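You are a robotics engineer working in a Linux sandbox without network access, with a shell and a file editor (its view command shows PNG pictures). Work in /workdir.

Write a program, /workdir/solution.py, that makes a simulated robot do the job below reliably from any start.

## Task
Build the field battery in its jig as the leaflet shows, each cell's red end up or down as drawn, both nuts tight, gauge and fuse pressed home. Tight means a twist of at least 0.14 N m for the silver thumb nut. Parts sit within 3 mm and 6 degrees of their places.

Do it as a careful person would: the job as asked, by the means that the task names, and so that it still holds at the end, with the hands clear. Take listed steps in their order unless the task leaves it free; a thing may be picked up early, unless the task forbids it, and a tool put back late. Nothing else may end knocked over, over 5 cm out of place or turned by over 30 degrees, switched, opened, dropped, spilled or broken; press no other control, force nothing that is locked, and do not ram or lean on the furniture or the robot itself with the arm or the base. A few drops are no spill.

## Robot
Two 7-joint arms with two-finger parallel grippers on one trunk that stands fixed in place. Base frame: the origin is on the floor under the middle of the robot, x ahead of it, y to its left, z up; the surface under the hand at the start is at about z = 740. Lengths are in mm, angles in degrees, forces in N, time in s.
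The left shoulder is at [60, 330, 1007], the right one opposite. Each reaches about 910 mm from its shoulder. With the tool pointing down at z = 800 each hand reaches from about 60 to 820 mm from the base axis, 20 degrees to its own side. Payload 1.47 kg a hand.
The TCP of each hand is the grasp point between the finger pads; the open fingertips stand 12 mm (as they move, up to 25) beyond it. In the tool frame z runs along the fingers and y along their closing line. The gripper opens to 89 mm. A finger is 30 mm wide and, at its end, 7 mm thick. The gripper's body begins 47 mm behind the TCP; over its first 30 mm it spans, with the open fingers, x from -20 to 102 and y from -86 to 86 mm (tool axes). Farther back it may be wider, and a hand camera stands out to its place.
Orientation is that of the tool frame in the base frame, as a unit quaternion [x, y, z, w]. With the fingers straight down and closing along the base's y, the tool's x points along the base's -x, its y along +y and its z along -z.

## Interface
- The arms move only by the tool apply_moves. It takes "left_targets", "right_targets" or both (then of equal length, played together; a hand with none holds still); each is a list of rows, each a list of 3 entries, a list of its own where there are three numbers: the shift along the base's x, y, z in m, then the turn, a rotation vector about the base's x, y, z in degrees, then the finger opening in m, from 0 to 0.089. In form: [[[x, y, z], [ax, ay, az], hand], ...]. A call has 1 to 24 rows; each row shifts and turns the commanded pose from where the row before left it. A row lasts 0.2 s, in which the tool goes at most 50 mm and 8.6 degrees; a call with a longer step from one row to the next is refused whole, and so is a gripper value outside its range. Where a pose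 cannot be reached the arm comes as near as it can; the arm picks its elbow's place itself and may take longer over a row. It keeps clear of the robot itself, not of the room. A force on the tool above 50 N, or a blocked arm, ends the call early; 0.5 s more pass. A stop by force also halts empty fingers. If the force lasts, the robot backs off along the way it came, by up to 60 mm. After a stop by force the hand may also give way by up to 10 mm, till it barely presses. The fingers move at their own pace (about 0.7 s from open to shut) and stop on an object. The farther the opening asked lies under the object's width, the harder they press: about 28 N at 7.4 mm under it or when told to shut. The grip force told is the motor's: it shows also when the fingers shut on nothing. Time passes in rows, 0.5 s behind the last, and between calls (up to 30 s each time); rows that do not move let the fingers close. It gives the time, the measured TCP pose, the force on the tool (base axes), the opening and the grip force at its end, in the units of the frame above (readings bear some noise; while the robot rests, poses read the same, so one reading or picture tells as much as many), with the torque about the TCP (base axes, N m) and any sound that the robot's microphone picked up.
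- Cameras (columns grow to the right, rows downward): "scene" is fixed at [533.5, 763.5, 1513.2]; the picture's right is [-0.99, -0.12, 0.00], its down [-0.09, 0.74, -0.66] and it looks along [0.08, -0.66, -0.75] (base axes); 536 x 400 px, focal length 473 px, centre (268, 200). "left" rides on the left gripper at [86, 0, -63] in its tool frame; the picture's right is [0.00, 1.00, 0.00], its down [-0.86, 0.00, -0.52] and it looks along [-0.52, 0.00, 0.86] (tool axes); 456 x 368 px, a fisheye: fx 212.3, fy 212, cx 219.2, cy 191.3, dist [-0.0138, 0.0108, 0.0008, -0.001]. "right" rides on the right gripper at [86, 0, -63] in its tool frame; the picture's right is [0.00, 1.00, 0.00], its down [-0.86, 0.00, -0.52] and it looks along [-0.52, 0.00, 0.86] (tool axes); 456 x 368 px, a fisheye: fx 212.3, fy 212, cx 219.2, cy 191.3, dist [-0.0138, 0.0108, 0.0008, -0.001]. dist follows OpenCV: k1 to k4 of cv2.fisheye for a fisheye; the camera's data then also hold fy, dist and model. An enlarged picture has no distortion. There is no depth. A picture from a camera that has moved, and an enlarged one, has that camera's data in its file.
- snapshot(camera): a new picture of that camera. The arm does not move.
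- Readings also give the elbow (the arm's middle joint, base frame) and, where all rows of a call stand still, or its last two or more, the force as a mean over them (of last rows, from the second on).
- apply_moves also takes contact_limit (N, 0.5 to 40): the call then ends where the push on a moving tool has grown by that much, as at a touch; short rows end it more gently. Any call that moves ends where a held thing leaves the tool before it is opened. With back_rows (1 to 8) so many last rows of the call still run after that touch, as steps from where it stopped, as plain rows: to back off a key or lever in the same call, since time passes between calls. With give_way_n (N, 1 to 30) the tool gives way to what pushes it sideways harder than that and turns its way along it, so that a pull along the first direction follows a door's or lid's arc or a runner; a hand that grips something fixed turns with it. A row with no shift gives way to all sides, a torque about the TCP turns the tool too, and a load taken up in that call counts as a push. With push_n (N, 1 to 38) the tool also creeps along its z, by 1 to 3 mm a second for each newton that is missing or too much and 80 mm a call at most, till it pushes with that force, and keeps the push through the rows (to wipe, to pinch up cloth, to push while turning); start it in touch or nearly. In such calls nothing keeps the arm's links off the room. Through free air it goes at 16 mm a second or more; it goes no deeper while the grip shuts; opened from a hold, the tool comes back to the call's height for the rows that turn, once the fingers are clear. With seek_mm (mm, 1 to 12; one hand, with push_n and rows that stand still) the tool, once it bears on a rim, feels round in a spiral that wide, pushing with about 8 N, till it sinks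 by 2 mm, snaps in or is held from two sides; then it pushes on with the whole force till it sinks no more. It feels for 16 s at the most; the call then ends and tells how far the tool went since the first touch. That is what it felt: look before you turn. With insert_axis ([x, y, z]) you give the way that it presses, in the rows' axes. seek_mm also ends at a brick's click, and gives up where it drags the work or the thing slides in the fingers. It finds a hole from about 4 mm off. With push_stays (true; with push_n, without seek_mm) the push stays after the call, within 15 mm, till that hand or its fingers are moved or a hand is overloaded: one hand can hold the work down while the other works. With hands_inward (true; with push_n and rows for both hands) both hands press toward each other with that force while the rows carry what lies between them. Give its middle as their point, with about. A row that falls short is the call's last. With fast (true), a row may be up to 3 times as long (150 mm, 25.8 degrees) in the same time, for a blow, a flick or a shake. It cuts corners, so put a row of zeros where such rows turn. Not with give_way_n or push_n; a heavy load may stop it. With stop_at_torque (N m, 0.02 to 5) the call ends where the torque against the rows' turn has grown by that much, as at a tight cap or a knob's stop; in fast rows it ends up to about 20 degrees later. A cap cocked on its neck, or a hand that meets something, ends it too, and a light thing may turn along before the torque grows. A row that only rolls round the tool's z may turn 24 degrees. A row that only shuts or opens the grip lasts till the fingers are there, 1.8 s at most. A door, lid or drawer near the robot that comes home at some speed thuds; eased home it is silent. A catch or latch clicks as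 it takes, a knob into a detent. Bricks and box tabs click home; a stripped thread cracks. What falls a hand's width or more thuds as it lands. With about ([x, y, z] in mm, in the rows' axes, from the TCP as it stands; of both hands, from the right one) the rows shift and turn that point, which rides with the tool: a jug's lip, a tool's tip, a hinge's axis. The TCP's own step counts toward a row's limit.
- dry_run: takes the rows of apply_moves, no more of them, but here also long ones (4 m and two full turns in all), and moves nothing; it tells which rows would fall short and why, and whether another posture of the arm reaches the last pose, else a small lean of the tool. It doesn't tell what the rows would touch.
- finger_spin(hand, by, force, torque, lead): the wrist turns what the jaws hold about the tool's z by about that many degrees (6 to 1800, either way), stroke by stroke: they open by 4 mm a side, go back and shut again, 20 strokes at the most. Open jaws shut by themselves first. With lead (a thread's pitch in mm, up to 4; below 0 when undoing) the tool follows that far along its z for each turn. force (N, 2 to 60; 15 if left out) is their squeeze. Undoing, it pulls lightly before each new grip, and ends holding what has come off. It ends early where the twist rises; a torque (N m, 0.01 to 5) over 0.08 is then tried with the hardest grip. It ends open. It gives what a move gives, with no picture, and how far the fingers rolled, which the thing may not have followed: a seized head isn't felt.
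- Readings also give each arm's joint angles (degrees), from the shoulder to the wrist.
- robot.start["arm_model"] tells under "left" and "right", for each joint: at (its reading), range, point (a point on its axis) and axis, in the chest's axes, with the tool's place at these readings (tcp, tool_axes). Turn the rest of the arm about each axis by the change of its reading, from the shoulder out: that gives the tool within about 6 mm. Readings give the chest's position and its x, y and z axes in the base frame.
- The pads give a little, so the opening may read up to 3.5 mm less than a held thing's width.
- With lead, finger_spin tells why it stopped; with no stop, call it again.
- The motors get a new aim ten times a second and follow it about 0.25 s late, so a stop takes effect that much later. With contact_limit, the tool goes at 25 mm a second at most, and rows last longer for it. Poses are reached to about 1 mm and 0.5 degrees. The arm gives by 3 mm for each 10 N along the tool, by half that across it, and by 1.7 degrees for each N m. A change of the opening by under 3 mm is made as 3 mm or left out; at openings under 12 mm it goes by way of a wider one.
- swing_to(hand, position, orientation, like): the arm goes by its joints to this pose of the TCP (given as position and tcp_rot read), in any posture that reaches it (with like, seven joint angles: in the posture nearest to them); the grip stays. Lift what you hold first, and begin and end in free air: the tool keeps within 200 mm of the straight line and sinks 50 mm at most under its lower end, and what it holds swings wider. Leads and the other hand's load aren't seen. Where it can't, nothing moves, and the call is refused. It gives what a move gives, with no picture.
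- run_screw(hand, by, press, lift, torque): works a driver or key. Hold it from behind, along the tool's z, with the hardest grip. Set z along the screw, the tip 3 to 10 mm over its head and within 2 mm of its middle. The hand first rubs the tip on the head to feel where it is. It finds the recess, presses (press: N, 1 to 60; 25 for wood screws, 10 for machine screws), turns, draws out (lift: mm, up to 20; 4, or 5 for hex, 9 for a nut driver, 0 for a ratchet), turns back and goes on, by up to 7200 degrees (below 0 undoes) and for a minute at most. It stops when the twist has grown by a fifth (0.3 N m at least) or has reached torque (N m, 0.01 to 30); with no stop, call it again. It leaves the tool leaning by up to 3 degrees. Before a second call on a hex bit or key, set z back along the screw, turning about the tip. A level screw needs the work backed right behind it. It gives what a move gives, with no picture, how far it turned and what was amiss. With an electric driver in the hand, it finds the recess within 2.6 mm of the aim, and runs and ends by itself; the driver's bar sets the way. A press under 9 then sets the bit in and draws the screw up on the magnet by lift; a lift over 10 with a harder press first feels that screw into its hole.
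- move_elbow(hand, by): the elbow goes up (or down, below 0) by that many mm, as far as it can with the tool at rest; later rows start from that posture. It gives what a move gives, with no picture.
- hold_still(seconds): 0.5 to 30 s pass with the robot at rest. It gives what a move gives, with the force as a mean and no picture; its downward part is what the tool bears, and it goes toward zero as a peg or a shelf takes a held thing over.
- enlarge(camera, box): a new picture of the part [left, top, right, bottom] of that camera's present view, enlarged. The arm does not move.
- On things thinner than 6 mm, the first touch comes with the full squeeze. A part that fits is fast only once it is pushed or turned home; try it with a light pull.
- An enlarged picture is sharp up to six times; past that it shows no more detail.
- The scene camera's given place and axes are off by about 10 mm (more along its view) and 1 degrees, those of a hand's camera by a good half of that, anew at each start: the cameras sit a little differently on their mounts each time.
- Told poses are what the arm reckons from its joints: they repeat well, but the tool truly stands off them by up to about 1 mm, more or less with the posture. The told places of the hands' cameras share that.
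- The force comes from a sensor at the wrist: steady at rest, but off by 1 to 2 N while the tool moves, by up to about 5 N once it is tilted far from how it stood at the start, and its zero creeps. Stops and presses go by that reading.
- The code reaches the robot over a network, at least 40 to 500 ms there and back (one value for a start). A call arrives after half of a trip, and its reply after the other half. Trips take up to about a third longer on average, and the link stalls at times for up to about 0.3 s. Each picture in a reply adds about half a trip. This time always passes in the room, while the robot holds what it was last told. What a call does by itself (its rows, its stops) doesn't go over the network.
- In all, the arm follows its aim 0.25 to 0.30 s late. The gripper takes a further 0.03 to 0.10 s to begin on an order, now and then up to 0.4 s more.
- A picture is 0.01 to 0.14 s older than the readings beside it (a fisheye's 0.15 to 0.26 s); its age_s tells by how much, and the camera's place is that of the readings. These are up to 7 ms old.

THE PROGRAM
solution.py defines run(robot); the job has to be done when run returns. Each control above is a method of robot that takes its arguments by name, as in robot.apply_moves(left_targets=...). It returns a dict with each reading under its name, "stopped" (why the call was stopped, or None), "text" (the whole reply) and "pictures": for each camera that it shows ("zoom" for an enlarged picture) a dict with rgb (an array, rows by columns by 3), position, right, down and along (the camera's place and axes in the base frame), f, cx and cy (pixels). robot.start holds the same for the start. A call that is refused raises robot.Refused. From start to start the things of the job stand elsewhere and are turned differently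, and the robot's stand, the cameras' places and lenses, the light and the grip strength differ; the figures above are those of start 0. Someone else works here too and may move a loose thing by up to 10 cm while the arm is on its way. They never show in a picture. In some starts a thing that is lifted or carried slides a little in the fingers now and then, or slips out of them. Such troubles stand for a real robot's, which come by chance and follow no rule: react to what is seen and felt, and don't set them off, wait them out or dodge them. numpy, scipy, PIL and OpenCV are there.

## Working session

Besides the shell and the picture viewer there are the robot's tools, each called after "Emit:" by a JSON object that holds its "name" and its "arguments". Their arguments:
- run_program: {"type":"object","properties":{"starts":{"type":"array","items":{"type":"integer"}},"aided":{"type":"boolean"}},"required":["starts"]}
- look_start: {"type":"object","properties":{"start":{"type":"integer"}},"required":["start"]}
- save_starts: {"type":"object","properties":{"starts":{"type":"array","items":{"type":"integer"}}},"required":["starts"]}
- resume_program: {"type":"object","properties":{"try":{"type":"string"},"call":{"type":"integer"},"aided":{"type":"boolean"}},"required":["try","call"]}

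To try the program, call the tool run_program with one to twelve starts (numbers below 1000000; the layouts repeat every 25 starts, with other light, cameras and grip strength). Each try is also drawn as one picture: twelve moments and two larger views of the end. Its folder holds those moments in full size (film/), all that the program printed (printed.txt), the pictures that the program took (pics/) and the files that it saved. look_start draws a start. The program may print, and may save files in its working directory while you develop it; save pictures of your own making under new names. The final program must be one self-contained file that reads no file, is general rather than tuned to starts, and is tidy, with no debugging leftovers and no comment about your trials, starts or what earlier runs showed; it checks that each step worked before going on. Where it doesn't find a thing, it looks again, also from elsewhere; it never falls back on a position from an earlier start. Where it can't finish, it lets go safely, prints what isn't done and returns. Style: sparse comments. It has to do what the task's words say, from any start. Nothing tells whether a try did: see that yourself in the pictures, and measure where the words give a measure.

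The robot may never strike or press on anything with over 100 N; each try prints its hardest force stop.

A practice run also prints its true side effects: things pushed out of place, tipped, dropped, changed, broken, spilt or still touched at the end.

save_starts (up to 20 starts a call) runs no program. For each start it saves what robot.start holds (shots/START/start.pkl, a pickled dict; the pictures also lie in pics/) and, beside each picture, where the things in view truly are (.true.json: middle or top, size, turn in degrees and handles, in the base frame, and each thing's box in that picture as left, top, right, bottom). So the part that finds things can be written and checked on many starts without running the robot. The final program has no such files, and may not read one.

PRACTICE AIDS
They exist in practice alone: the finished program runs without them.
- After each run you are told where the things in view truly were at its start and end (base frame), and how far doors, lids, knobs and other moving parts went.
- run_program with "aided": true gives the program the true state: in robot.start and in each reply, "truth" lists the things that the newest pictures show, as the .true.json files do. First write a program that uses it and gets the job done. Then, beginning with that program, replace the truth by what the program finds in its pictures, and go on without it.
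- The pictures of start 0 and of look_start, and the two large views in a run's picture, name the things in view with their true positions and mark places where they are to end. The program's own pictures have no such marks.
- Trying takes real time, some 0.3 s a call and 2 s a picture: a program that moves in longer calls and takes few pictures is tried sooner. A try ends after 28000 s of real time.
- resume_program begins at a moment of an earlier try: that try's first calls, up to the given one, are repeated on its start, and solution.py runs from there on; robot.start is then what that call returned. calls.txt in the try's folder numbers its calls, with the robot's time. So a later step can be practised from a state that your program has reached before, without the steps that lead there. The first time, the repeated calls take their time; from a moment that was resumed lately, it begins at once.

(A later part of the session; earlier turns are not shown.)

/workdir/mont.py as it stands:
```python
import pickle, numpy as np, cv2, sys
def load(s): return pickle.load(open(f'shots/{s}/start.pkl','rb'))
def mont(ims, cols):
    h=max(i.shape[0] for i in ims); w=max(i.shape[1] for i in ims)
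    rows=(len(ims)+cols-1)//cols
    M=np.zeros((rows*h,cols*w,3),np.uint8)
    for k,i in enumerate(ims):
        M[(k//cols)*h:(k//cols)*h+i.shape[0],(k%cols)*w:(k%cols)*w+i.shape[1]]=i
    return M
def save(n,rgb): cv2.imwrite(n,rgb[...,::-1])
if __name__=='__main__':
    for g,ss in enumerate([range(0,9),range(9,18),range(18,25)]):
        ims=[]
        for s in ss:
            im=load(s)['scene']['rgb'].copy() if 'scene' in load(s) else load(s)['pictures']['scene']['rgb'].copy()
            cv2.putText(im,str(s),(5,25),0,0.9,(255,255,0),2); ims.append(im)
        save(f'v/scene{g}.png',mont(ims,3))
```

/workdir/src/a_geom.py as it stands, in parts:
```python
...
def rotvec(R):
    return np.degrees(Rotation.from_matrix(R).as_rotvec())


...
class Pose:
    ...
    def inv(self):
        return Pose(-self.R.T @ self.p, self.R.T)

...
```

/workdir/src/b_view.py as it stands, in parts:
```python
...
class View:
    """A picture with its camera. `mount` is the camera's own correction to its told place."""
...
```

View /workdir/v/z.png

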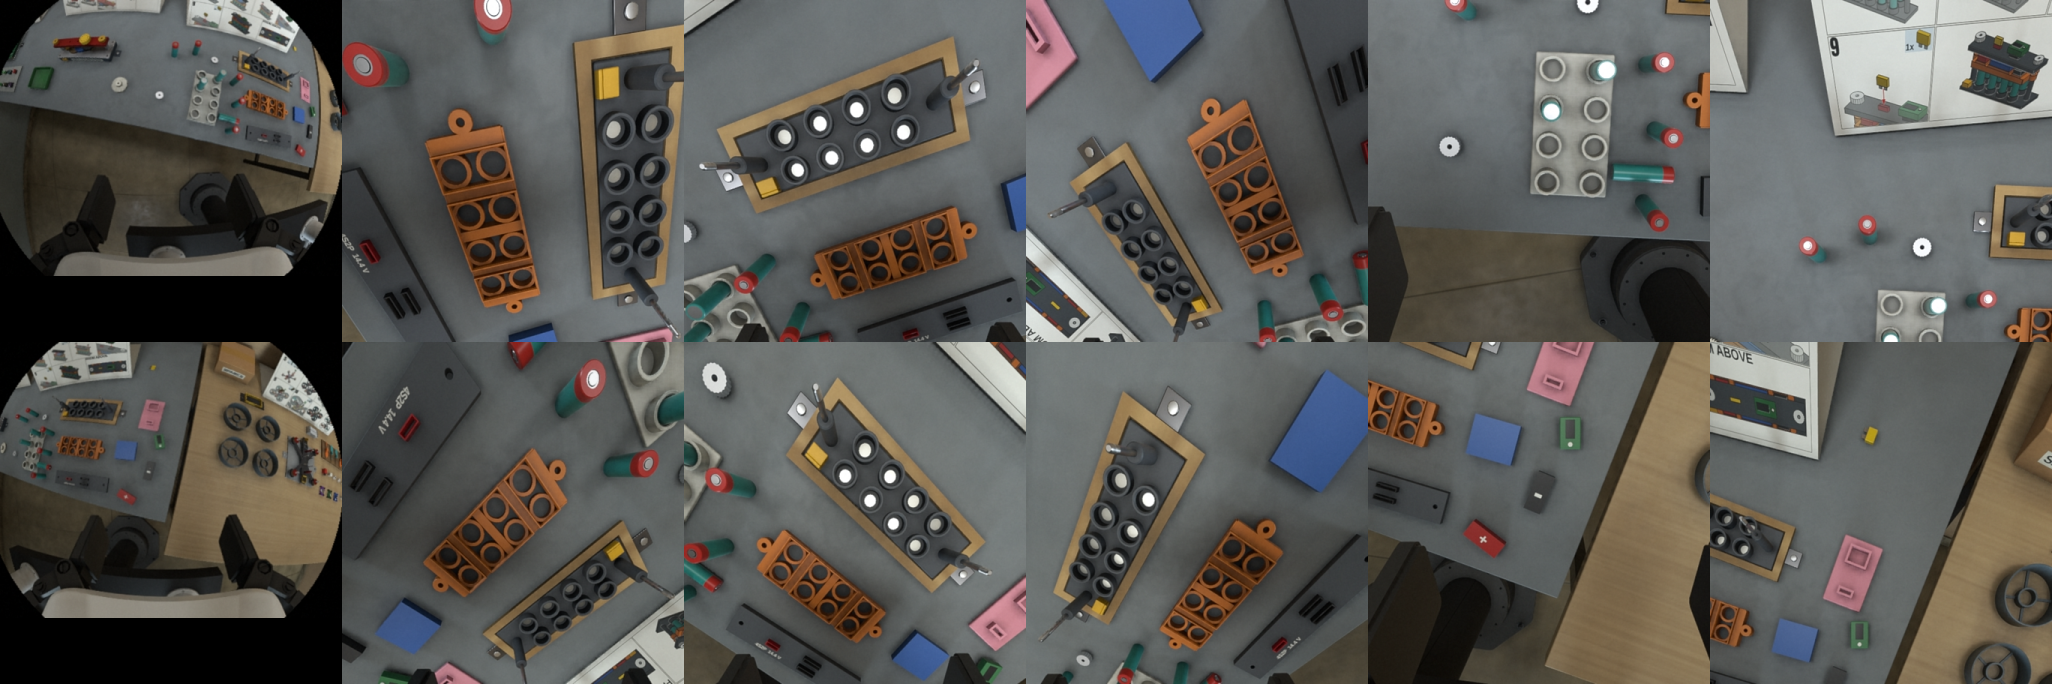

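```bash
cd /workdir; python3 - <<'E'
from dev import *
C=Pose([86,0,-63],np.array([[0,1,0],[-.8562,0,-.5166],[-.5166,0,.8562]]).T)
for s in (1,8):
  L=pickle.load(open(f'runs/009_start{s}/log.pkl','rb'))
  for l in L[:12]:
    h=l['side']; st=l['state']; v=View(l['pic'],np.zeros(6)); T=Pose(st[h+'_position'],Rotation.from_quat(st[h+'_tcp_rot']).as_matrix())
    m=v.told@C.inv; d=T.inv@m
    print(s,l['tag'],h,d.p,rotvec(d.R))
E
```

```text
1 home left [ 1.04  0.92 -0.05] [-0.    0.05 -0.01]
1 home right [ 0.74 -0.13  0.55] [-0.08  0.03  0.08]
1 cal left [-0.66  0.63 -0.38] [ 0.09 -0.08 -0.  ]
1 cal left [ 1.02  0.64 -0.02] [-0.1   0.03  0.06]
1 cal left [ 0.66 -1.04  0.06] [ 0.03 -0.01  0.  ]
1 wide left [ 0.32  1.17 -0.53] [ 0.   -0.1   0.07]
1 survey left [ 0.32  1.17 -0.52] [ 0.   -0.1   0.07]
1 survey left [ 0.32  1.16 -0.52] [ 0.01 -0.1   0.07]
1 cal right [-0.29  0.19 -0.04] [ 0.04 -0.09  0.03]
1 cal right [0.51 0.55 0.01] [-0.07 -0.13  0.09]
1 cal right [ 0.55 -0.49 -0.  ] [0.06 0.06 0.08]
1 wide right [0.84 0.16 0.23] [-0.04 -0.13  0.02]
8 home left [ 0.49 -1.6  -0.55] [ 0.05 -0.02  0.03]
8 home right [-0.14 -0.24 -0.44] [-0.07 -0.13  0.02]
8 cal left [ 1.57 -0.4  -0.6 ] [-0.01 -0.02  0.03]
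8 cal left [-0.31 -1.26 -0.62] [-0.03 -0.13  0.09]
8 cal left [-1.04  0.27 -0.38] [-0.06 -0.09  0.01]
8 wide left [ 0.41 -1.35 -0.24] [ 0.02 -0.16 -0.  ]
8 survey left [ 0.41 -1.35 -0.24] [ 0.02 -0.16 -0.  ]
8 survey left [ 0.32 -1.33 -0.28] [ 0.02 -0.16  0.  ]
8 cal right [ 1.14 -0.02 -0.08] [-0.    0.04  0.15]
8 cal right [-0.11 -0.71 -0.57] [ 0.01 -0.17  0.12]
8 cal right [-0.34  0.45 -0.51] [-0.12 -0.01  0.06]
8 wide right [-0.47 -0.99 -0.24] [-0.02 -0.03  0.07]
```

Emit:
{"name": "run_program", "arguments": {"starts": [2,4,6,7,11,12,15,17,19,20,21,22], "aided": true}}

```text
start 2: the program ran to its end; ended at 48 s after 35 calls; force stops 0; side effects: none; picture: runs/010_start2/film.png
truly, at the start (base frame, mm): lithium cell middle [741.0, 180.0, 772.0], turned -153.0 degrees; lithium cell middle [796.0, 276.0, 772.0], turned -5.0 degrees; lithium cell middle [616.0, 234.0, 778.0], turned -103.0 degrees; lithium cell middle [866.0, 198.0, 772.0], turned 121.0 degrees; lithium cell middle [781.0, 187.0, 772.0], turned 53.0 degrees; lithium cell middle [495.0, -119.0, 772.0], turned 158.0 degrees; lithium cell middle [492.0, 244.0, 772.0], turned -31.0 degrees; lithium cell middle [644.0, 179.0, 778.0], turned -103.0 degrees; orange frame middle [584.0, 4.0, 749.0], turned -101.0 degrees; red contact block middle [593.0, -146.0, 747.0], turned 159.0 degrees; blue contact block middle [509.0, -193.0, 747.0], turned -74.0 degrees; black contact block middle [425.0, -156.0, 747.0], turned -112.0 degrees; pack lid middle [497.0, 26.0, 749.0], turned -103.0 degrees; silver thumb nut middle [696.0, 328.0, 746.0], turned 170.0 degrees; silver thumb nut middle [595.0, 364.0, 746.0], turned 21.0 degrees; pack fuse middle [554.0, -312.0, 743.0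], turned 27.0 degrees
truly, at the end (base frame, mm): lithium cell middle [741.0, 180.0, 772.0], turned -153.0 degrees; lithium cell middle [796.0, 276.0, 772.0], turned -5.0 degrees; lithium cell middle [616.0, 234.0, 778.0], turned -103.0 degrees; lithium cell middle [866.0, 198.0, 772.0], turned 121.0 degrees; lithium cell middle [781.0, 187.0, 772.0], turned 53.0 degrees; lithium cell middle [495.0, -119.0, 772.0], turned 158.0 degrees; lithium cell middle [492.0, 244.0, 772.0], turned -31.0 degrees; lithium cell middle [644.0, 179.0, 778.0], turned -103.0 degrees; orange frame middle [584.0, 4.0, 749.0], turned -101.0 degrees; red contact block middle [593.0, -146.0, 747.0], turned 159.0 degrees; blue contact block middle [509.0, -193.0, 747.0], turned -74.0 degrees; black contact block middle [425.0, -156.0, 747.0], turned -112.0 degrees; pack lid middle [497.0, 26.0, 749.0], turned -103.0 degrees; silver thumb nut middle [696.0, 328.0, 746.0], turned 170.0 degrees; silver thumb nut middle [595.0, 364.0, 746.0], turned 21.0 degrees; pack fuse middle [554.0, -312.0, 743.0], turned 27.0 degrees
left 10 -100 [ 30.  26.  -0.  88.  -0.  56. 100.] [30.4 26.4 -0.3 87.9  0.3 55.6 99.6]
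left 10 0 [30. 26. -0. 88. -0. 56. -0.] [29.8 26.5  0.5 87.7 -0.2 55.9  0.1]
left 10 100 [  30.   26.   -0.   88.   -0.   56. -100.] [ 30.7  26.5  -0.4  87.8   0.   55.6 -99.8]
right 10 -100 [  29.   25.    0.   91.    0.   55. -100.] [ 27.7  24.7   1.4  90.4  -0.9  55.  -99.5]
right 10 0 [29. 25. -0. 91.  0. 55.  0.] [28.4 24.7  0.6 90.4 -0.3 55.1  0.1]
right 10 100 [ 29.  25.  -0.  91.   0.  55. 100.] [30.1 24.3 -1.6 91.1  0.8 54.4 99.5]
60.07178044319153

start 4: the program ran to its end; ended at 49 s after 35 calls; force stops 0; side effects: none; picture: runs/010_start4/film.png
truly, at the start (base frame, mm): lithium cell middle [566.0, 306.0, 772.0], turned 35.0 degrees; lithium cell middle [746.0, 159.0, 772.0], turned 44.0 degrees; lithium cell middle [616.0, 234.0, 778.0], turned -90.0 degrees; lithium cell middle [740.0, 310.0, 772.0], turned -146.0 degrees; lithium cell middle [517.0, 284.0, 772.0], turned 113.0 degrees; lithium cell middle [456.0, -105.0, 772.0], turned 24.0 degrees; lithium cell middle [606.0, 134.0, 772.0], turned -96.0 degrees; lithium cell middle [656.0, 186.0, 778.0], turned -90.0 degrees; orange frame middle [585.0, 7.0, 749.0], turned -103.0 degrees; red contact block middle [675.0, 121.0, 747.0], turned 80.0 degrees; blue contact block middle [472.0, -293.0, 747.0], turned 75.0 degrees; black contact block middle [457.0, -178.0, 747.0], turned 10.0 degrees; pack lid middle [497.0, 26.0, 749.0], turned -103.0 degrees; silver thumb nut middle [736.0, 253.0, 746.0], turned 87.0 degrees; silver thumb nut middle [824.0, 222.0, 746.0], turned -3.0 degrees; pack fuse middle [557.0, -242.0, 743.0], turned -55.0 degrees
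truly, at the end (base frame, mm): lithium cell middle [566.0, 306.0, 772.0], turned 35.0 degrees; lithium cell middle [746.0, 159.0, 772.0], turned 44.0 degrees; lithium cell middle [616.0, 234.0, 778.0], turned -90.0 degrees; lithium cell middle [740.0, 310.0, 772.0], turned -146.0 degrees; lithium cell middle [517.0, 284.0, 772.0], turned 113.0 degrees; lithium cell middle [456.0, -105.0, 772.0], turned 24.0 degrees; lithium cell middle [606.0, 134.0, 772.0], turned -96.0 degrees; lithium cell middle [656.0, 186.0, 778.0], turned -90.0 degrees; orange frame middle [585.0, 7.0, 749.0], turned -103.0 degrees; red contact block middle [675.0, 121.0, 747.0], turned 80.0 degrees; blue contact block middle [472.0, -293.0, 747.0], turned 75.0 degrees; black contact block middle [457.0, -178.0, 747.0], turned 10.0 degrees; pack lid middle [497.0, 26.0, 749.0], turned -103.0 degrees; silver thumb nut middle [736.0, 253.0, 746.0], turned 87.0 degrees; silver thumb nut middle [824.0, 222.0, 746.0], turned -3.0 degrees; pack fuse middle [557.0, -242.0, 743.0], turned -55.0 degrees
left 10 -100 [ 30.  26.   0.  88.  -0.  56. 100.] [30.1 26.4 -0.1 87.7  0.  55.9 99.8]
left 10 0 [30. 26.  0. 88. -0. 56.  0.] [27.8 26.4  2.7 87.9 -1.3 55.7  0.7]
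left 10 100 [  30.   26.    0.   88.   -0.   56. -100.] [ 30.8  26.2  -1.   88.3   0.3  55.4 -99.9]
right 10 -100 [  29.   25.   -0.   90.    0.   55. -100.] [ 27.   25.    2.6  90.   -1.7  55.  -98.8]
right 10 0 [29. 25. -0. 90.  0. 55.  0.] [30.5 25.1 -1.8 89.9  0.8 54.9 -0.4]
right 10 100 [ 29.  25.  -0.  90.   0.  55. 100.] [31.3 25.3 -2.8 89.5  1.5 55.4 98.9]
60.03750967979431

start 6: the program ran to its end; ended at 58 s after 35 calls; force stops 0; side effects: none; picture: runs/010_start6/film.png
truly, at the start (base frame, mm): lithium cell middle [460.0, 159.0, 772.0], turned -73.0 degrees; lithium cell middle [732.0, 152.0, 772.0], turned -79.0 degrees; lithium cell middle [613.0, 146.0, 778.0], turned -96.0 degrees; lithium cell middle [781.0, 92.0, 772.0], turned 46.0 degrees; lithium cell middle [562.0, 168.0, 778.0], turned 14.0 degrees; lithium cell middle [599.0, 250.0, 772.0], turned -145.0 degrees; lithium cell middle [780.0, 136.0, 772.0], turned 14.0 degrees; lithium cell middle [648.0, 94.0, 778.0], turned -96.0 degrees; orange frame middle [531.0, -89.0, 749.0], turned -100.0 degrees; red contact block middle [409.0, -269.0, 747.0], turned 106.0 degrees; blue contact block middle [494.0, -288.0, 747.0], turned -79.0 degrees; black contact block middle [489.0, -375.0, 747.0], turned 171.0 degrees; pack lid middle [447.0, -74.0, 749.0], turned -103.0 degrees; silver thumb nut middle [516.0, 202.0, 746.0], turned 64.0 degrees; silver thumb nut middle [646.0, 28.0, 746.0], turned -50.0 degrees; pack fuse middle [376.0, -117.0, 743.0], turned 178.0 degrees
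truly, at the end (base frame, mm): lithium cell middle [460.0, 159.0, 772.0], turned -73.0 degrees; lithium cell middle [732.0, 152.0, 772.0], turned -79.0 degrees; lithium cell middle [613.0, 146.0, 778.0], turned -96.0 degrees; lithium cell middle [781.0, 92.0, 772.0], turned 46.0 degrees; lithium cell middle [562.0, 168.0, 778.0], turned 14.0 degrees; lithium cell middle [599.0, 250.0, 772.0], turned -145.0 degrees; lithium cell middle [780.0, 136.0, 772.0], turned 14.0 degrees; lithium cell middle [648.0, 94.0, 778.0], turned -96.0 degrees; orange frame middle [531.0, -89.0, 749.0], turned -100.0 degrees; red contact block middle [409.0, -269.0, 747.0], turned 106.0 degrees; blue contact block middle [494.0, -288.0, 747.0], turned -79.0 degrees; black contact block middle [489.0, -375.0, 747.0], turned 171.0 degrees; pack lid middle [447.0, -74.0, 749.0], turned -103.0 degrees; silver thumb nut middle [516.0, 202.0, 746.0], turned 64.0 degrees; silver thumb nut middle [646.0, 28.0, 746.0], turned -50.0 degrees; pack fuse middle [376.0, -117.0, 743.0], turned 178.0 degrees
left 10 -100 [ 39.  29.   0.  85.  -0.  57. 100.] [ 39.1  28.5   0.2  84.7  -0.3  56.9 100.3]
left 10 0 [39. 29.  0. 85. -0. 57.  0.] [38.3 28.3  1.3 85.  -0.9 56.5  0.7]
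left 10 100 [  39.   29.    0.   85.   -0.   57. -100.] [ 36.4  28.5   3.6  84.8  -1.9  56.7 -98.8]
right 10 -100 [  23.    8.   -0.  114.    0.   48. -100.] [  22.7    7.8    0.5  114.     0.3   48.2 -100.3]
right 10 0 [ 23.   8.  -0. 114.   0.  48.  -0.] [ 28.1   7.7  -4.9 114.1   0.5  48.   -0.5]
right 10 100 [ 23.   8.  -0. 114.   0.  48. 100.] [ 27.6   7.8  -4.5 114.1   0.8  48.1  99.6]
76.97034764289856

start 7: the program ran to its end; ended at 56 s after 35 calls; force stops 0; side effects: none; picture: runs/010_start7/film.png
truly, at the start (base frame, mm): lithium cell middle [562.0, 158.0, 772.0], turned -65.0 degrees; lithium cell middle [681.0, 140.0, 772.0], turned -24.0 degrees; lithium cell middle [575.0, 88.0, 778.0], turned -102.0 degrees; lithium cell middle [617.0, -25.0, 772.0], turned 24.0 degrees; lithium cell middle [683.0, 70.0, 772.0], turned -12.0 degrees; lithium cell middle [508.0, 199.0, 772.0], turned 170.0 degrees; lithium cell middle [783.0, 124.0, 772.0], turned 65.0 degrees; lithium cell middle [604.0, 32.0, 778.0], turned -102.0 degrees; orange frame middle [539.0, -145.0, 749.0], turned -103.0 degrees; red contact block middle [509.0, -296.0, 747.0], turned -167.0 degrees; blue contact block middle [485.0, -397.0, 747.0], turned -46.0 degrees; black contact block middle [433.0, -305.0, 747.0], turned 134.0 degrees; pack lid middle [453.0, -143.0, 749.0], turned -98.0 degrees; silver thumb nut middle [669.0, 12.0, 746.0], turned -145.0 degrees; silver thumb nut middle [789.0, 64.0, 746.0], turned -128.0 degrees; pack fuse middle [366.0, -246.0, 743.0], turned 87.0 degrees
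truly, at the end (base frame, mm): lithium cell middle [562.0, 158.0, 772.0], turned -65.0 degrees; lithium cell middle [681.0, 140.0, 772.0], turned -24.0 degrees; lithium cell middle [575.0, 88.0, 778.0], turned -102.0 degrees; lithium cell middle [617.0, -25.0, 772.0], turned 24.0 degrees; lithium cell middle [683.0, 70.0, 772.0], turned -12.0 degrees; lithium cell middle [508.0, 199.0, 772.0], turned 170.0 degrees; lithium cell middle [783.0, 124.0, 772.0], turned 65.0 degrees; lithium cell middle [604.0, 32.0, 778.0], turned -102.0 degrees; orange frame middle [539.0, -145.0, 749.0], turned -103.0 degrees; red contact block middle [509.0, -296.0, 747.0], turned -167.0 degrees; blue contact block middle [485.0, -397.0, 747.0], turned -46.0 degrees; black contact block middle [433.0, -305.0, 747.0], turned 134.0 degrees; pack lid middle [453.0, -143.0, 749.0], turned -98.0 degrees; silver thumb nut middle [669.0, 12.0, 746.0], turned -145.0 degrees; silver thumb nut middle [789.0, 64.0, 746.0], turned -128.0 degrees; pack fuse middle [366.0, -246.0, 743.0], turned 87.0 degrees
left 10 -100 [ 42.  38.   0.  70.  -0.  62. 100.] [42.  37.7  0.  70.2  0.  62.1 99.7]
left 10 0 [42. 38.  0. 70. -0. 62. -0.] [41.4 38.1  0.9 69.4 -0.8 62.7  0.5]
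left 10 100 [  42.   38.    0.   70.   -0.   62. -100.] [ 40.1  37.7   2.7  70.1  -2.   62.2 -98.9]
right 10 -100 [  18.    6.   -0.  116.    0.   48. -100.] [ 17.1   6.1   1.2 116.1  -0.3  47.8 -99.7]
right 10 0 [ 18.   6.  -0. 116.   0.  48.  -0.] [ 21.1   6.   -3.1 116.3   0.7  47.6  -0.7]
right 10 100 [ 18.   6.  -0. 116.   0.  48. 100.] [ 25.4   6.1  -7.5 116.1   1.2  47.8  99.2]
77.06936931610107

start 11: the program ran to its end; ended at 65 s after 35 calls; force stops 0; side effects: none; picture: runs/010_start11/film.png
truly, at the start (base frame, mm): lithium cell middle [569.0, 30.0, 772.0], turned -93.0 degrees; lithium cell middle [482.0, 115.0, 772.0], turned 44.0 degrees; lithium cell middle [616.0, 134.0, 778.0], turned -103.0 degrees; lithium cell middle [746.0, 141.0, 772.0], turned 161.0 degrees; lithium cell middle [640.0, 215.0, 772.0], turned 152.0 degrees; lithium cell middle [415.0, -163.0, 772.0], turned 64.0 degrees; lithium cell middle [704.0, 263.0, 772.0], turned 78.0 degrees; lithium cell middle [644.0, 79.0, 778.0], turned -103.0 degrees; orange frame middle [585.0, -94.0, 749.0], turned -103.0 degrees; red contact block middle [451.0, -255.0, 747.0], turned -14.0 degrees; blue contact block middle [524.0, -241.0, 747.0], turned -13.0 degrees; black contact block middle [449.0, -340.0, 747.0], turned -80.0 degrees; pack lid middle [498.0, -77.0, 749.0], turned -100.0 degrees; silver thumb nut middle [544.0, 248.0, 746.0], turned 21.0 degrees; silver thumb nut middle [478.0, 72.0, 746.0], turned -101.0 degrees; pack fuse middle [507.0, -339.0, 743.0], turned 140.0 degrees
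truly, at the end (base frame, mm): lithium cell middle [569.0, 30.0, 772.0], turned -93.0 degrees; lithium cell middle [482.0, 115.0, 772.0], turned 44.0 degrees; lithium cell middle [616.0, 134.0, 778.0], turned -103.0 degrees; lithium cell middle [746.0, 141.0, 772.0], turned 161.0 degrees; lithium cell middle [640.0, 215.0, 772.0], turned 152.0 degrees; lithium cell middle [415.0, -163.0, 772.0], turned 64.0 degrees; lithium cell middle [704.0, 263.0, 772.0], turned 78.0 degrees; lithium cell middle [644.0, 79.0, 778.0], turned -103.0 degrees; orange frame middle [585.0, -94.0, 749.0], turned -103.0 degrees; red contact block middle [451.0, -255.0, 747.0], turned -14.0 degrees; blue contact block middle [524.0, -241.0, 747.0], turned -13.0 degrees; black contact block middle [449.0, -340.0, 747.0], turned -80.0 degrees; pack lid middle [498.0, -77.0, 749.0], turned -100.0 degrees; silver thumb nut middle [544.0, 248.0, 746.0], turned 21.0 degrees; silver thumb nut middle [478.0, 72.0, 746.0], turned -101.0 degrees; pack fuse middle [507.0, -339.0, 743.0], turned 140.0 degrees
left 10 -100 [ 37.  39.  -0.  68.  -0.  63. 100.] [37.2 38.9 -0.9 68.2  0.7 62.7 99.6]
left 10 0 [37. 39.  0. 68. -0. 63. -0.] [34.5 38.9  3.2 68.3 -2.1 62.8  0.8]
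left 10 100 [  37.   39.    0.   68.   -0.   63. -100.] [  37.2   38.9   -0.7   68.1    0.3   63.  -100.2]
right 10 -100 [  21.   17.    0.  102.    0.   51. -100.] [ 17.9  17.1   3.7 101.5  -1.7  51.5 -98.7]
right 10 0 [ 21.  17.  -0. 102.   0.  51.  -0.] [ 23.2  17.1  -2.4 101.4   1.   51.6  -0.8]
right 10 100 [ 21.  17.  -0. 102.   0.  51. 100.] [ 22.9  17.1  -2.  101.5   0.7  51.5  99.6]
80.4356005191803

start 12: the program ran to its end; ended at 43 s after 35 calls; force stops 0; side effects: none; picture: runs/010_start12/film.png
truly, at the start (base frame, mm): lithium cell middle [620.0, 217.0, 772.0], turned 83.0 degrees; lithium cell middle [776.0, 190.0, 772.0], turned -142.0 degrees; lithium cell middle [580.0, 133.0, 778.0], turned -102.0 degrees; lithium cell middle [488.0, 208.0, 772.0], turned 172.0 degrees; lithium cell middle [547.0, 288.0, 772.0], turned -177.0 degrees; lithium cell middle [527.0, 221.0, 772.0], turned 135.0 degrees; lithium cell middle [563.0, -243.0, 772.0], turned 91.0 degrees; lithium cell middle [609.0, 78.0, 778.0], turned -102.0 degrees; orange frame middle [537.0, -96.0, 749.0], turned -103.0 degrees; red contact block middle [411.0, -252.0, 747.0], turned -51.0 degrees; blue contact block middle [494.0, -250.0, 747.0], turned -115.0 degrees; black contact block middle [399.0, -317.0, 747.0], turned -67.0 degrees; pack lid middle [430.0, -93.0, 749.0], turned -113.0 degrees; silver thumb nut middle [820.0, 170.0, 746.0], turned 177.0 degrees; silver thumb nut middle [694.0, 54.0, 746.0], turned -168.0 degrees; pack fuse middle [535.0, -346.0, 743.0], turned 33.0 degrees
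truly, at the end (base frame, mm): lithium cell middle [620.0, 217.0, 772.0], turned 83.0 degrees; lithium cell middle [776.0, 190.0, 772.0], turned -142.0 degrees; lithium cell middle [580.0, 133.0, 778.0], turned -102.0 degrees; lithium cell middle [488.0, 208.0, 772.0], turned 172.0 degrees; lithium cell middle [547.0, 288.0, 772.0], turned -177.0 degrees; lithium cell middle [527.0, 221.0, 772.0], turned 135.0 degrees; lithium cell middle [563.0, -243.0, 772.0], turned 91.0 degrees; lithium cell middle [609.0, 78.0, 778.0], turned -102.0 degrees; orange frame middle [537.0, -96.0, 749.0], turned -103.0 degrees; red contact block middle [411.0, -252.0, 747.0], turned -51.0 degrees; blue contact block middle [494.0, -250.0, 747.0], turned -115.0 degrees; black contact block middle [399.0, -317.0, 747.0], turned -67.0 degrees; pack lid middle [430.0, -93.0, 749.0], turned -113.0 degrees; silver thumb nut middle [820.0, 170.0, 746.0], turned 177.0 degrees; silver thumb nut middle [694.0, 54.0, 746.0], turned -168.0 degrees; pack fuse middle [535.0, -346.0, 743.0], turned 33.0 degrees
left 10 -100 [ 40.  31.   0.  80.  -0.  58. 100.] [40.2 31.2  0.  80.6 -0.1 58.  99.8]
left 10 0 [40. 31.  0. 80. -0. 58.  0.] [39.1 31.2  1.4 80.5 -0.8 58.2  0.4]
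left 10 100 [  40.   31.    0.   80.   -0.   58. -100.] [ 38.9  31.5   1.6  80.   -0.8  58.7 -99.5]
right 10 -100 [  22.    7.   -0.  115.   -0.   48. -100.] [ 20.    7.2   1.6 114.7  -0.3  48.3 -99.7]
right 10 0 [ 22.   7.  -0. 115.   0.  48.  -0.] [ 24.7   7.   -3.3 115.    0.7  47.8  -0.7]
right 10 100 [ 22.   7.  -0. 115.  -0.  48. 100.] [ 21.9   7.3  -0.4 114.6   0.   48.3 100. ]
59.833245277404785

start 15: the program ran to its end; ended at 47 s after 35 calls; force stops 0; side effects: none; picture: runs/010_start15/film.png
truly, at the start (base frame, mm): lithium cell middle [658.0, 138.0, 772.0], turned 50.0 degrees; lithium cell middle [708.0, 322.0, 772.0], turned 55.0 degrees; lithium cell middle [678.0, 237.0, 778.0], turned -96.0 degrees; lithium cell middle [615.0, 216.0, 778.0], turned 30.0 degrees; lithium cell middle [679.0, 382.0, 772.0], turned 27.0 degrees; lithium cell middle [913.0, 276.0, 772.0], turned 111.0 degrees; lithium cell middle [489.0, 174.0, 772.0], turned 64.0 degrees; lithium cell middle [713.0, 185.0, 778.0], turned -96.0 degrees; orange frame middle [585.0, 7.0, 749.0], turned -103.0 degrees; red contact block middle [407.0, -199.0, 747.0], turned -19.0 degrees; blue contact block middle [548.0, -251.0, 747.0], turned 135.0 degrees; black contact block middle [557.0, -174.0, 747.0], turned -96.0 degrees; pack lid middle [487.0, 21.0, 749.0], turned -109.0 degrees; silver thumb nut middle [811.0, 209.0, 746.0], turned 132.0 degrees; silver thumb nut middle [529.0, 222.0, 746.0], turned 66.0 degrees; pack fuse middle [757.0, -247.0, 743.0], turned 6.0 degrees
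truly, at the end (base frame, mm): lithium cell middle [658.0, 138.0, 772.0], turned 50.0 degrees; lithium cell middle [708.0, 322.0, 772.0], turned 55.0 degrees; lithium cell middle [678.0, 237.0, 778.0], turned -96.0 degrees; lithium cell middle [615.0, 216.0, 778.0], turned 30.0 degrees; lithium cell middle [679.0, 382.0, 772.0], turned 27.0 degrees; lithium cell middle [913.0, 276.0, 772.0], turned 111.0 degrees; lithium cell middle [489.0, 174.0, 772.0], turned 64.0 degrees; lithium cell middle [713.0, 185.0, 778.0], turned -96.0 degrees; orange frame middle [585.0, 7.0, 749.0], turned -103.0 degrees; red contact block middle [407.0, -199.0, 747.0], turned -19.0 degrees; blue contact block middle [548.0, -251.0, 747.0], turned 135.0 degrees; black contact block middle [557.0, -174.0, 747.0], turned -96.0 degrees; pack lid middle [487.0, 21.0, 749.0], turned -109.0 degrees; silver thumb nut middle [811.0, 209.0, 746.0], turned 132.0 degrees; silver thumb nut middle [529.0, 222.0, 746.0], turned 66.0 degrees; pack fuse middle [757.0, -247.0, 743.0], turned 6.0 degrees
left 10 -100 [ 30.  27.   0.  87.  -0.  56. 100.] [ 30.9  26.5  -0.4  87.8   0.   55.5 100.1]
left 10 0 [30. 27.  0. 87. -0. 56.  0.] [29.1 26.5  1.8 87.8 -1.2 55.6  0.7]
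left 10 100 [  31.   27.    0.   87.   -0.   56. -100.] [  31.7   26.6   -1.5   87.7    0.8   55.6 -100.5]
right 10 -100 [  29.   24.   -0.   91.    0.   55. -100.] [ 29.1  24.2  -0.5  91.1   0.   54.7 -99.8]
right 10 0 [29. 24. -0. 91.  0. 55. -0.] [28.5 24.2  0.2 91.1 -0.3 54.8  0.3]
right 10 100 [ 29.  24.  -0.  91.   0.  55. 100.] [29.5 24.3 -1.1 90.9  0.7 54.9 99.5]
74.9386682510376

start 17: the program ran to its end; ended at 54 s after 35 calls; force stops 0; side effects: none; picture: runs/010_start17/film.png
truly, at the start (base frame, mm): lithium cell middle [576.0, 343.0, 772.0], turned -12.0 degrees; lithium cell middle [770.0, 368.0, 772.0], turned 41.0 degrees; lithium cell middle [700.0, 283.0, 778.0], turned -94.0 degrees; lithium cell middle [836.0, 344.0, 772.0], turned -67.0 degrees; lithium cell middle [674.0, 183.0, 772.0], turned -173.0 degrees; lithium cell middle [439.0, -54.0, 772.0], turned 84.0 degrees; lithium cell middle [801.0, 235.0, 772.0], turned 172.0 degrees; lithium cell middle [736.0, 232.0, 778.0], turned -94.0 degrees; orange frame middle [585.0, 56.0, 749.0], turned -103.0 degrees; red contact block middle [751.0, -198.0, 747.0], turned 1.0 degrees; blue contact block middle [537.0, -202.0, 747.0], turned 104.0 degrees; black contact block middle [606.0, -86.0, 747.0], turned -168.0 degrees; pack lid middle [497.0, 76.0, 749.0], turned -103.0 degrees; silver thumb nut middle [720.0, 179.0, 746.0], turned -177.0 degrees; silver thumb nut middle [524.0, -94.0, 746.0], turned -34.0 degrees; pack fuse middle [760.0, -255.0, 743.0], turned -108.0 degrees
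truly, at the end (base frame, mm): lithium cell middle [576.0, 343.0, 772.0], turned -12.0 degrees; lithium cell middle [770.0, 368.0, 772.0], turned 41.0 degrees; lithium cell middle [700.0, 283.0, 778.0], turned -94.0 degrees; lithium cell middle [836.0, 344.0, 772.0], turned -67.0 degrees; lithium cell middle [674.0, 183.0, 772.0], turned -173.0 degrees; lithium cell middle [439.0, -54.0, 772.0], turned 84.0 degrees; lithium cell middle [801.0, 235.0, 772.0], turned 172.0 degrees; lithium cell middle [736.0, 232.0, 778.0], turned -94.0 degrees; orange frame middle [585.0, 56.0, 749.0], turned -103.0 degrees; red contact block middle [751.0, -198.0, 747.0], turned 1.0 degrees; blue contact block middle [537.0, -202.0, 747.0], turned 104.0 degrees; black contact block middle [606.0, -86.0, 747.0], turned -168.0 degrees; pack lid middle [497.0, 76.0, 749.0], turned -103.0 degrees; silver thumb nut middle [720.0, 179.0, 746.0], turned -177.0 degrees; silver thumb nut middle [524.0, -94.0, 746.0], turned -34.0 degrees; pack fuse middle [760.0, -255.0, 743.0], turned -108.0 degrees
left 10 -100 [ 26.  22.   0.  95.   0.  53. 100.] [26.2 21.6  0.  95.1  0.1 53.2 99.7]
left 10 0 [26. 22.  0. 95.  0. 53.  0.] [26.  21.5  0.3 95.2 -0.3 53.1  0.3]
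left 10 100 [  26.   22.    0.   95.    0.   53. -100.] [ 25.   21.7   1.4  94.9  -0.5  53.4 -99.7]
right 10 -100 [  33.   30.   -0.   82.   -0.   58. -100.] [  33.2   30.3   -0.8   82.     0.5   57.6 -100.2]
right 10 0 [33. 30. -0. 82. -0. 58. -0.] [33.3 30.4 -1.1 81.7  0.9 57.9 -0.6]
right 10 100 [ 33.  30.  -0.  82.  -0.  58. 100.] [34.1 30.4 -2.  81.8  1.  57.9 99.6]
73.30649662017822

start 19: the program ran to its end; ended at 47 s after 35 calls; force stops 0; side effects: none; picture: runs/010_start19/film.png
truly, at the start (base frame, mm): lithium cell middle [767.0, 64.0, 772.0], turned 94.0 degrees; lithium cell middle [662.0, 28.0, 772.0], turned 86.0 degrees; lithium cell middle [566.0, 84.0, 778.0], turned -103.0 degrees; lithium cell middle [646.0, 206.0, 772.0], turned -53.0 degrees; lithium cell middle [566.0, -12.0, 772.0], turned -145.0 degrees; lithium cell middle [629.0, -25.0, 772.0], turned 24.0 degrees; lithium cell middle [545.0, 146.0, 772.0], turned 68.0 degrees; lithium cell middle [594.0, 29.0, 778.0], turned -103.0 degrees; orange frame middle [537.0, -204.0, 749.0], turned -93.0 degrees; red contact block middle [384.0, -309.0, 747.0], turned 121.0 degrees; blue contact block middle [448.0, -389.0, 747.0], turned -129.0 degrees; black contact block middle [723.0, -502.0, 747.0], turned -102.0 degrees; pack lid middle [447.0, -136.0, 749.0], turned -98.0 degrees; silver thumb nut middle [814.0, 26.0, 746.0], turned 73.0 degrees; silver thumb nut middle [715.0, 106.0, 746.0], turned -100.0 degrees; pack fuse middle [608.0, -316.0, 743.0], turned -123.0 degrees
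truly, at the end (base frame, mm): lithium cell middle [767.0, 64.0, 772.0], turned 94.0 degrees; lithium cell middle [662.0, 28.0, 772.0], turned 86.0 degrees; lithium cell middle [566.0, 84.0, 778.0], turned -103.0 degrees; lithium cell middle [646.0, 206.0, 772.0], turned -53.0 degrees; lithium cell middle [566.0, -12.0, 772.0], turned -145.0 degrees; lithium cell middle [629.0, -25.0, 772.0], turned 24.0 degrees; lithium cell middle [545.0, 146.0, 772.0], turned 68.0 degrees; lithium cell middle [594.0, 29.0, 778.0], turned -103.0 degrees; orange frame middle [537.0, -204.0, 749.0], turned -93.0 degrees; red contact block middle [384.0, -309.0, 747.0], turned 121.0 degrees; blue contact block middle [448.0, -389.0, 747.0], turned -129.0 degrees; black contact block middle [723.0, -502.0, 747.0], turned -102.0 degrees; pack lid middle [447.0, -136.0, 749.0], turned -98.0 degrees; silver thumb nut middle [814.0, 26.0, 746.0], turned 73.0 degrees; silver thumb nut middle [715.0, 106.0, 746.0], turned -100.0 degrees; pack fuse middle [608.0, -316.0, 743.0], turned -123.0 degrees
left 15 -100 [ 45.  39.   0.  70.  -0.  56. 100.] [ 45.1  38.8   0.3  70.8  -0.4  55.2 100.4]
left 15 0 [45. 39.  0. 70. -0. 56.  0.] [43.2 39.   3.1 70.4 -2.2 55.7  1.1]
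left 15 100 [  45.   39.    0.   70.   -0.   56. -100.] [ 44.3  38.9   1.5  70.5  -1.2  55.5 -99.4]
right 10 -100 [  12.    3.   -0.  120.   -0.   47. -100.] [  13.2    2.9   -0.9  120.     0.2   47.2 -100.2]
right 10 0 [ 12.   3.  -0. 120.  -0.  47.   0.] [ 15.    3.   -2.7 120.    0.4  47.1  -0.3]
right 10 100 [ 12.   3.  -0. 120.  -0.  47. 100.] [ 1.700e+01  2.900e+00 -4.600e+00  1.200e+02  1.000e-01  4.720e+01
  1.001e+02]
73.83170533180237

start 20: the program ran to its end; ended at 56 s after 35 calls; force stops 0; side effects: none; picture: runs/010_start20/film.png
truly, at the start (base frame, mm): lithium cell middle [574.0, 272.0, 772.0], turned 5.0 degrees; lithium cell middle [697.0, 350.0, 772.0], turned -24.0 degrees; lithium cell middle [605.0, 222.0, 778.0], turned -86.0 degrees; lithium cell middle [775.0, 275.0, 772.0], turned 94.0 degrees; lithium cell middle [867.0, 194.0, 772.0], turned 161.0 degrees; lithium cell middle [734.0, 251.0, 772.0], turned 96.0 degrees; lithium cell middle [560.0, -136.0, 772.0], turned 70.0 degrees; lithium cell middle [648.0, 177.0, 778.0], turned -86.0 degrees; orange frame middle [585.0, 2.0, 749.0], turned -100.0 degrees; red contact block middle [474.0, -143.0, 747.0], turned -94.0 degrees; blue contact block middle [494.0, -214.0, 747.0], turned -4.0 degrees; black contact block middle [412.0, -228.0, 747.0], turned 152.0 degrees; pack lid middle [498.0, 14.0, 749.0], turned -96.0 degrees; silver thumb nut middle [793.0, 179.0, 746.0], turned -25.0 degrees; silver thumb nut middle [717.0, 158.0, 746.0], turned -155.0 degrees; pack fuse middle [699.0, -267.0, 747.0], turned -22.0 degrees
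truly, at the end (base frame, mm): lithium cell middle [574.0, 272.0, 772.0], turned 5.0 degrees; lithium cell middle [697.0, 350.0, 772.0], turned -24.0 degrees; lithium cell middle [605.0, 222.0, 778.0], turned -86.0 degrees; lithium cell middle [775.0, 275.0, 772.0], turned 94.0 degrees; lithium cell middle [867.0, 194.0, 772.0], turned 161.0 degrees; lithium cell middle [734.0, 251.0, 772.0], turned 96.0 degrees; lithium cell middle [560.0, -136.0, 772.0], turned 70.0 degrees; lithium cell middle [648.0, 177.0, 778.0], turned -86.0 degrees; orange frame middle [585.0, 2.0, 749.0], turned -100.0 degrees; red contact block middle [474.0, -143.0, 747.0], turned -94.0 degrees; blue contact block middle [494.0, -214.0, 747.0], turned -4.0 degrees; black contact block middle [412.0, -228.0, 747.0], turned 152.0 degrees; pack lid middle [498.0, 14.0, 749.0], turned -96.0 degrees; silver thumb nut middle [793.0, 179.0, 746.0], turned -25.0 degrees; silver thumb nut middle [717.0, 158.0, 746.0], turned -155.0 degrees; pack fuse middle [699.0, -267.0, 747.0], turned -22.0 degrees
left 10 -100 [ 30.  26.   0.  88.  -0.  56. 100.] [30.4 26.2 -0.8 88.3  0.3 55.3 99.9]
left 10 0 [30. 26.  0. 88. -0. 56.  0.] [28.3 26.3  1.8 88.  -0.7 55.7  0.5]
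left 10 100 [  30.   26.    0.   88.   -0.   56. -100.] [  30.7   26.2   -1.1   88.2    0.6   55.5 -100.2]
right 10 -100 [  29.   25.   -0.   89.    0.   55. -100.] [ 27.6  25.5   1.8  89.2  -0.9  55.4 -99.4]
right 10 0 [29. 25. -0. 89.  0. 55. -0.] [29.  25.4  0.2 89.4 -0.2 55.   0.1]
right 10 100 [ 29.  25.  -0.  89.   0.  55. 100.] [30.5 25.5 -1.7 89.2  1.  55.3 99.5]
82.95180153846741

start 21: the program ran to its end; ended at 47 s after 35 calls; force stops 0; side effects: none; picture: runs/010_start21/film.png
truly, at the start (base frame, mm): lithium cell middle [645.0, 117.0, 772.0], turned -11.0 degrees; lithium cell middle [704.0, 391.0, 772.0], turned 142.0 degrees; lithium cell middle [616.0, 234.0, 778.0], turned -103.0 degrees; lithium cell middle [933.0, 218.0, 772.0], turned 164.0 degrees; lithium cell middle [568.0, 314.0, 772.0], turned -154.0 degrees; lithium cell middle [785.0, 303.0, 772.0], turned -86.0 degrees; lithium cell middle [731.0, 255.0, 772.0], turned -150.0 degrees; lithium cell middle [644.0, 179.0, 778.0], turned -103.0 degrees; orange frame middle [604.0, -43.0, 749.0], turned 93.0 degrees; red contact block middle [469.0, -136.0, 747.0], turned 28.0 degrees; blue contact block middle [547.0, -216.0, 747.0], turned -84.0 degrees; black contact block middle [429.0, -246.0, 747.0], turned -44.0 degrees; pack lid middle [496.0, 18.0, 749.0], turned -114.0 degrees; silver thumb nut middle [727.0, 152.0, 746.0], turned 96.0 degrees; silver thumb nut middle [808.0, 199.0, 746.0], turned -1.0 degrees; pack fuse middle [666.0, -308.0, 743.0], turned 57.0 degrees
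truly, at the end (base frame, mm): lithium cell middle [645.0, 117.0, 772.0], turned -11.0 degrees; lithium cell middle [704.0, 391.0, 772.0], turned 142.0 degrees; lithium cell middle [616.0, 234.0, 778.0], turned -103.0 degrees; lithium cell middle [933.0, 218.0, 772.0], turned 164.0 degrees; lithium cell middle [568.0, 314.0, 772.0], turned -154.0 degrees; lithium cell middle [785.0, 303.0, 772.0], turned -86.0 degrees; lithium cell middle [731.0, 255.0, 772.0], turned -150.0 degrees; lithium cell middle [644.0, 179.0, 778.0], turned -103.0 degrees; orange frame middle [604.0, -43.0, 749.0], turned 93.0 degrees; red contact block middle [469.0, -136.0, 747.0], turned 28.0 degrees; blue contact block middle [547.0, -216.0, 747.0], turned -84.0 degrees; black contact block middle [429.0, -246.0, 747.0], turned -44.0 degrees; pack lid middle [496.0, 18.0, 749.0], turned -114.0 degrees; silver thumb nut middle [727.0, 152.0, 746.0], turned 96.0 degrees; silver thumb nut middle [808.0, 199.0, 746.0], turned -1.0 degrees; pack fuse middle [666.0, -308.0, 743.0], turned 57.0 degrees
left 10 -100 [ 34.  37.   0.  72.  -0.  62. 100.] [34.  36.8 -0.7 71.6  0.5 61.7 99.7]
left 10 0 [34. 37.  0. 72. -0. 62. -0.] [32.2 36.6  1.9 71.9 -1.1 61.5  0.4]
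left 10 100 [  34.   37.    0.   72.   -0.   62. -100.] [ 32.3  36.6   1.8  71.9  -1.1  61.5 -99.2]
right 10 -100 [  24.   22.   -0.   94.   -0.   54. -100.] [  24.    22.4   -0.4   93.7    0.3   54.  -100.1]
right 10 0 [24. 22. -0. 94.  0. 54.  0.] [24.6 22.4 -1.1 93.8  0.6 53.8 -0.5]
right 10 100 [ 24.  22.  -0.  94.   0.  54. 100.] [25.7 22.5 -2.5 93.6  1.3 54.1 99.1]
59.71253561973572

start 22: the program ran to its end; ended at 46 s after 35 calls; force stops 0; side effects: none; picture: runs/010_start22/film.png
truly, at the start (base frame, mm): lithium cell middle [818.0, 23.0, 772.0], turned 11.0 degrees; lithium cell middle [598.0, 207.0, 772.0], turned 4.0 degrees; lithium cell middle [609.0, 96.0, 778.0], turned -85.0 degrees; lithium cell middle [569.0, -2.0, 772.0], turned -116.0 degrees; lithium cell middle [619.0, 161.0, 772.0], turned 13.0 degrees; lithium cell middle [731.0, 142.0, 772.0], turned -35.0 degrees; lithium cell middle [486.0, 195.0, 772.0], turned 168.0 degrees; lithium cell middle [653.0, 52.0, 778.0], turned -85.0 degrees; orange frame middle [538.0, -133.0, 749.0], turned -103.0 degrees; red contact block middle [403.0, -314.0, 747.0], turned 104.0 degrees; blue contact block middle [498.0, -418.0, 747.0], turned 146.0 degrees; black contact block middle [347.0, -317.0, 747.0], turned 0.0 degrees; pack lid middle [433.0, -173.0, 749.0], turned -105.0 degrees; silver thumb nut middle [764.0, 31.0, 746.0], turned -50.0 degrees; silver thumb nut middle [662.0, 217.0, 746.0], turned 68.0 degrees; pack fuse middle [531.0, -342.0, 743.0], turned 163.0 degrees
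truly, at the end (base frame, mm): lithium cell middle [818.0, 23.0, 772.0], turned 11.0 degrees; lithium cell middle [598.0, 207.0, 772.0], turned 4.0 degrees; lithium cell middle [609.0, 96.0, 778.0], turned -85.0 degrees; lithium cell middle [569.0, -2.0, 772.0], turned -116.0 degrees; lithium cell middle [619.0, 161.0, 772.0], turned 13.0 degrees; lithium cell middle [731.0, 142.0, 772.0], turned -35.0 degrees; lithium cell middle [486.0, 195.0, 772.0], turned 168.0 degrees; lithium cell middle [653.0, 52.0, 778.0], turned -85.0 degrees; orange frame middle [538.0, -133.0, 749.0], turned -103.0 degrees; red contact block middle [403.0, -314.0, 747.0], turned 104.0 degrees; blue contact block middle [498.0, -418.0, 747.0], turned 146.0 degrees; black contact block middle [347.0, -317.0, 747.0], turned 0.0 degrees; pack lid middle [433.0, -173.0, 749.0], turned -105.0 degrees; silver thumb nut middle [764.0, 31.0, 746.0], turned -50.0 degrees; silver thumb nut middle [662.0, 217.0, 746.0], turned 68.0 degrees; pack fuse middle [531.0, -342.0, 743.0], turned 163.0 degrees
left 10 -100 [ 42.  37.   0.  72.  -0.  61. 100.] [ 41.7  36.7  -0.1  71.6   0.1  61.8 100. ]
left 10 0 [42. 37.  0. 72. -0. 61.  0.] [40.5 36.7  2.  71.8 -1.5 61.7  0.9]
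left 10 100 [  42.   37.    0.   72.   -0.   61. -100.] [ 40.6  36.5   1.7  72.1  -1.3  61.3 -99.2]
right 10 -100 [  19.    6.   -0.  116.    0.   48. -100.] [ 18.    5.9   0.7 116.3  -0.2  47.8 -99.7]
right 10 0 [ 19.   6.  -0. 116.   0.  48.   0.] [ 22.    6.   -3.4 116.2   0.6  47.9  -0.6]
right 10 100 [ 19.   6.  -0. 116.   0.  48. 100.] [ 26.1   5.9  -7.6 116.4   1.   47.8  99.3]
72.03684091567993
```

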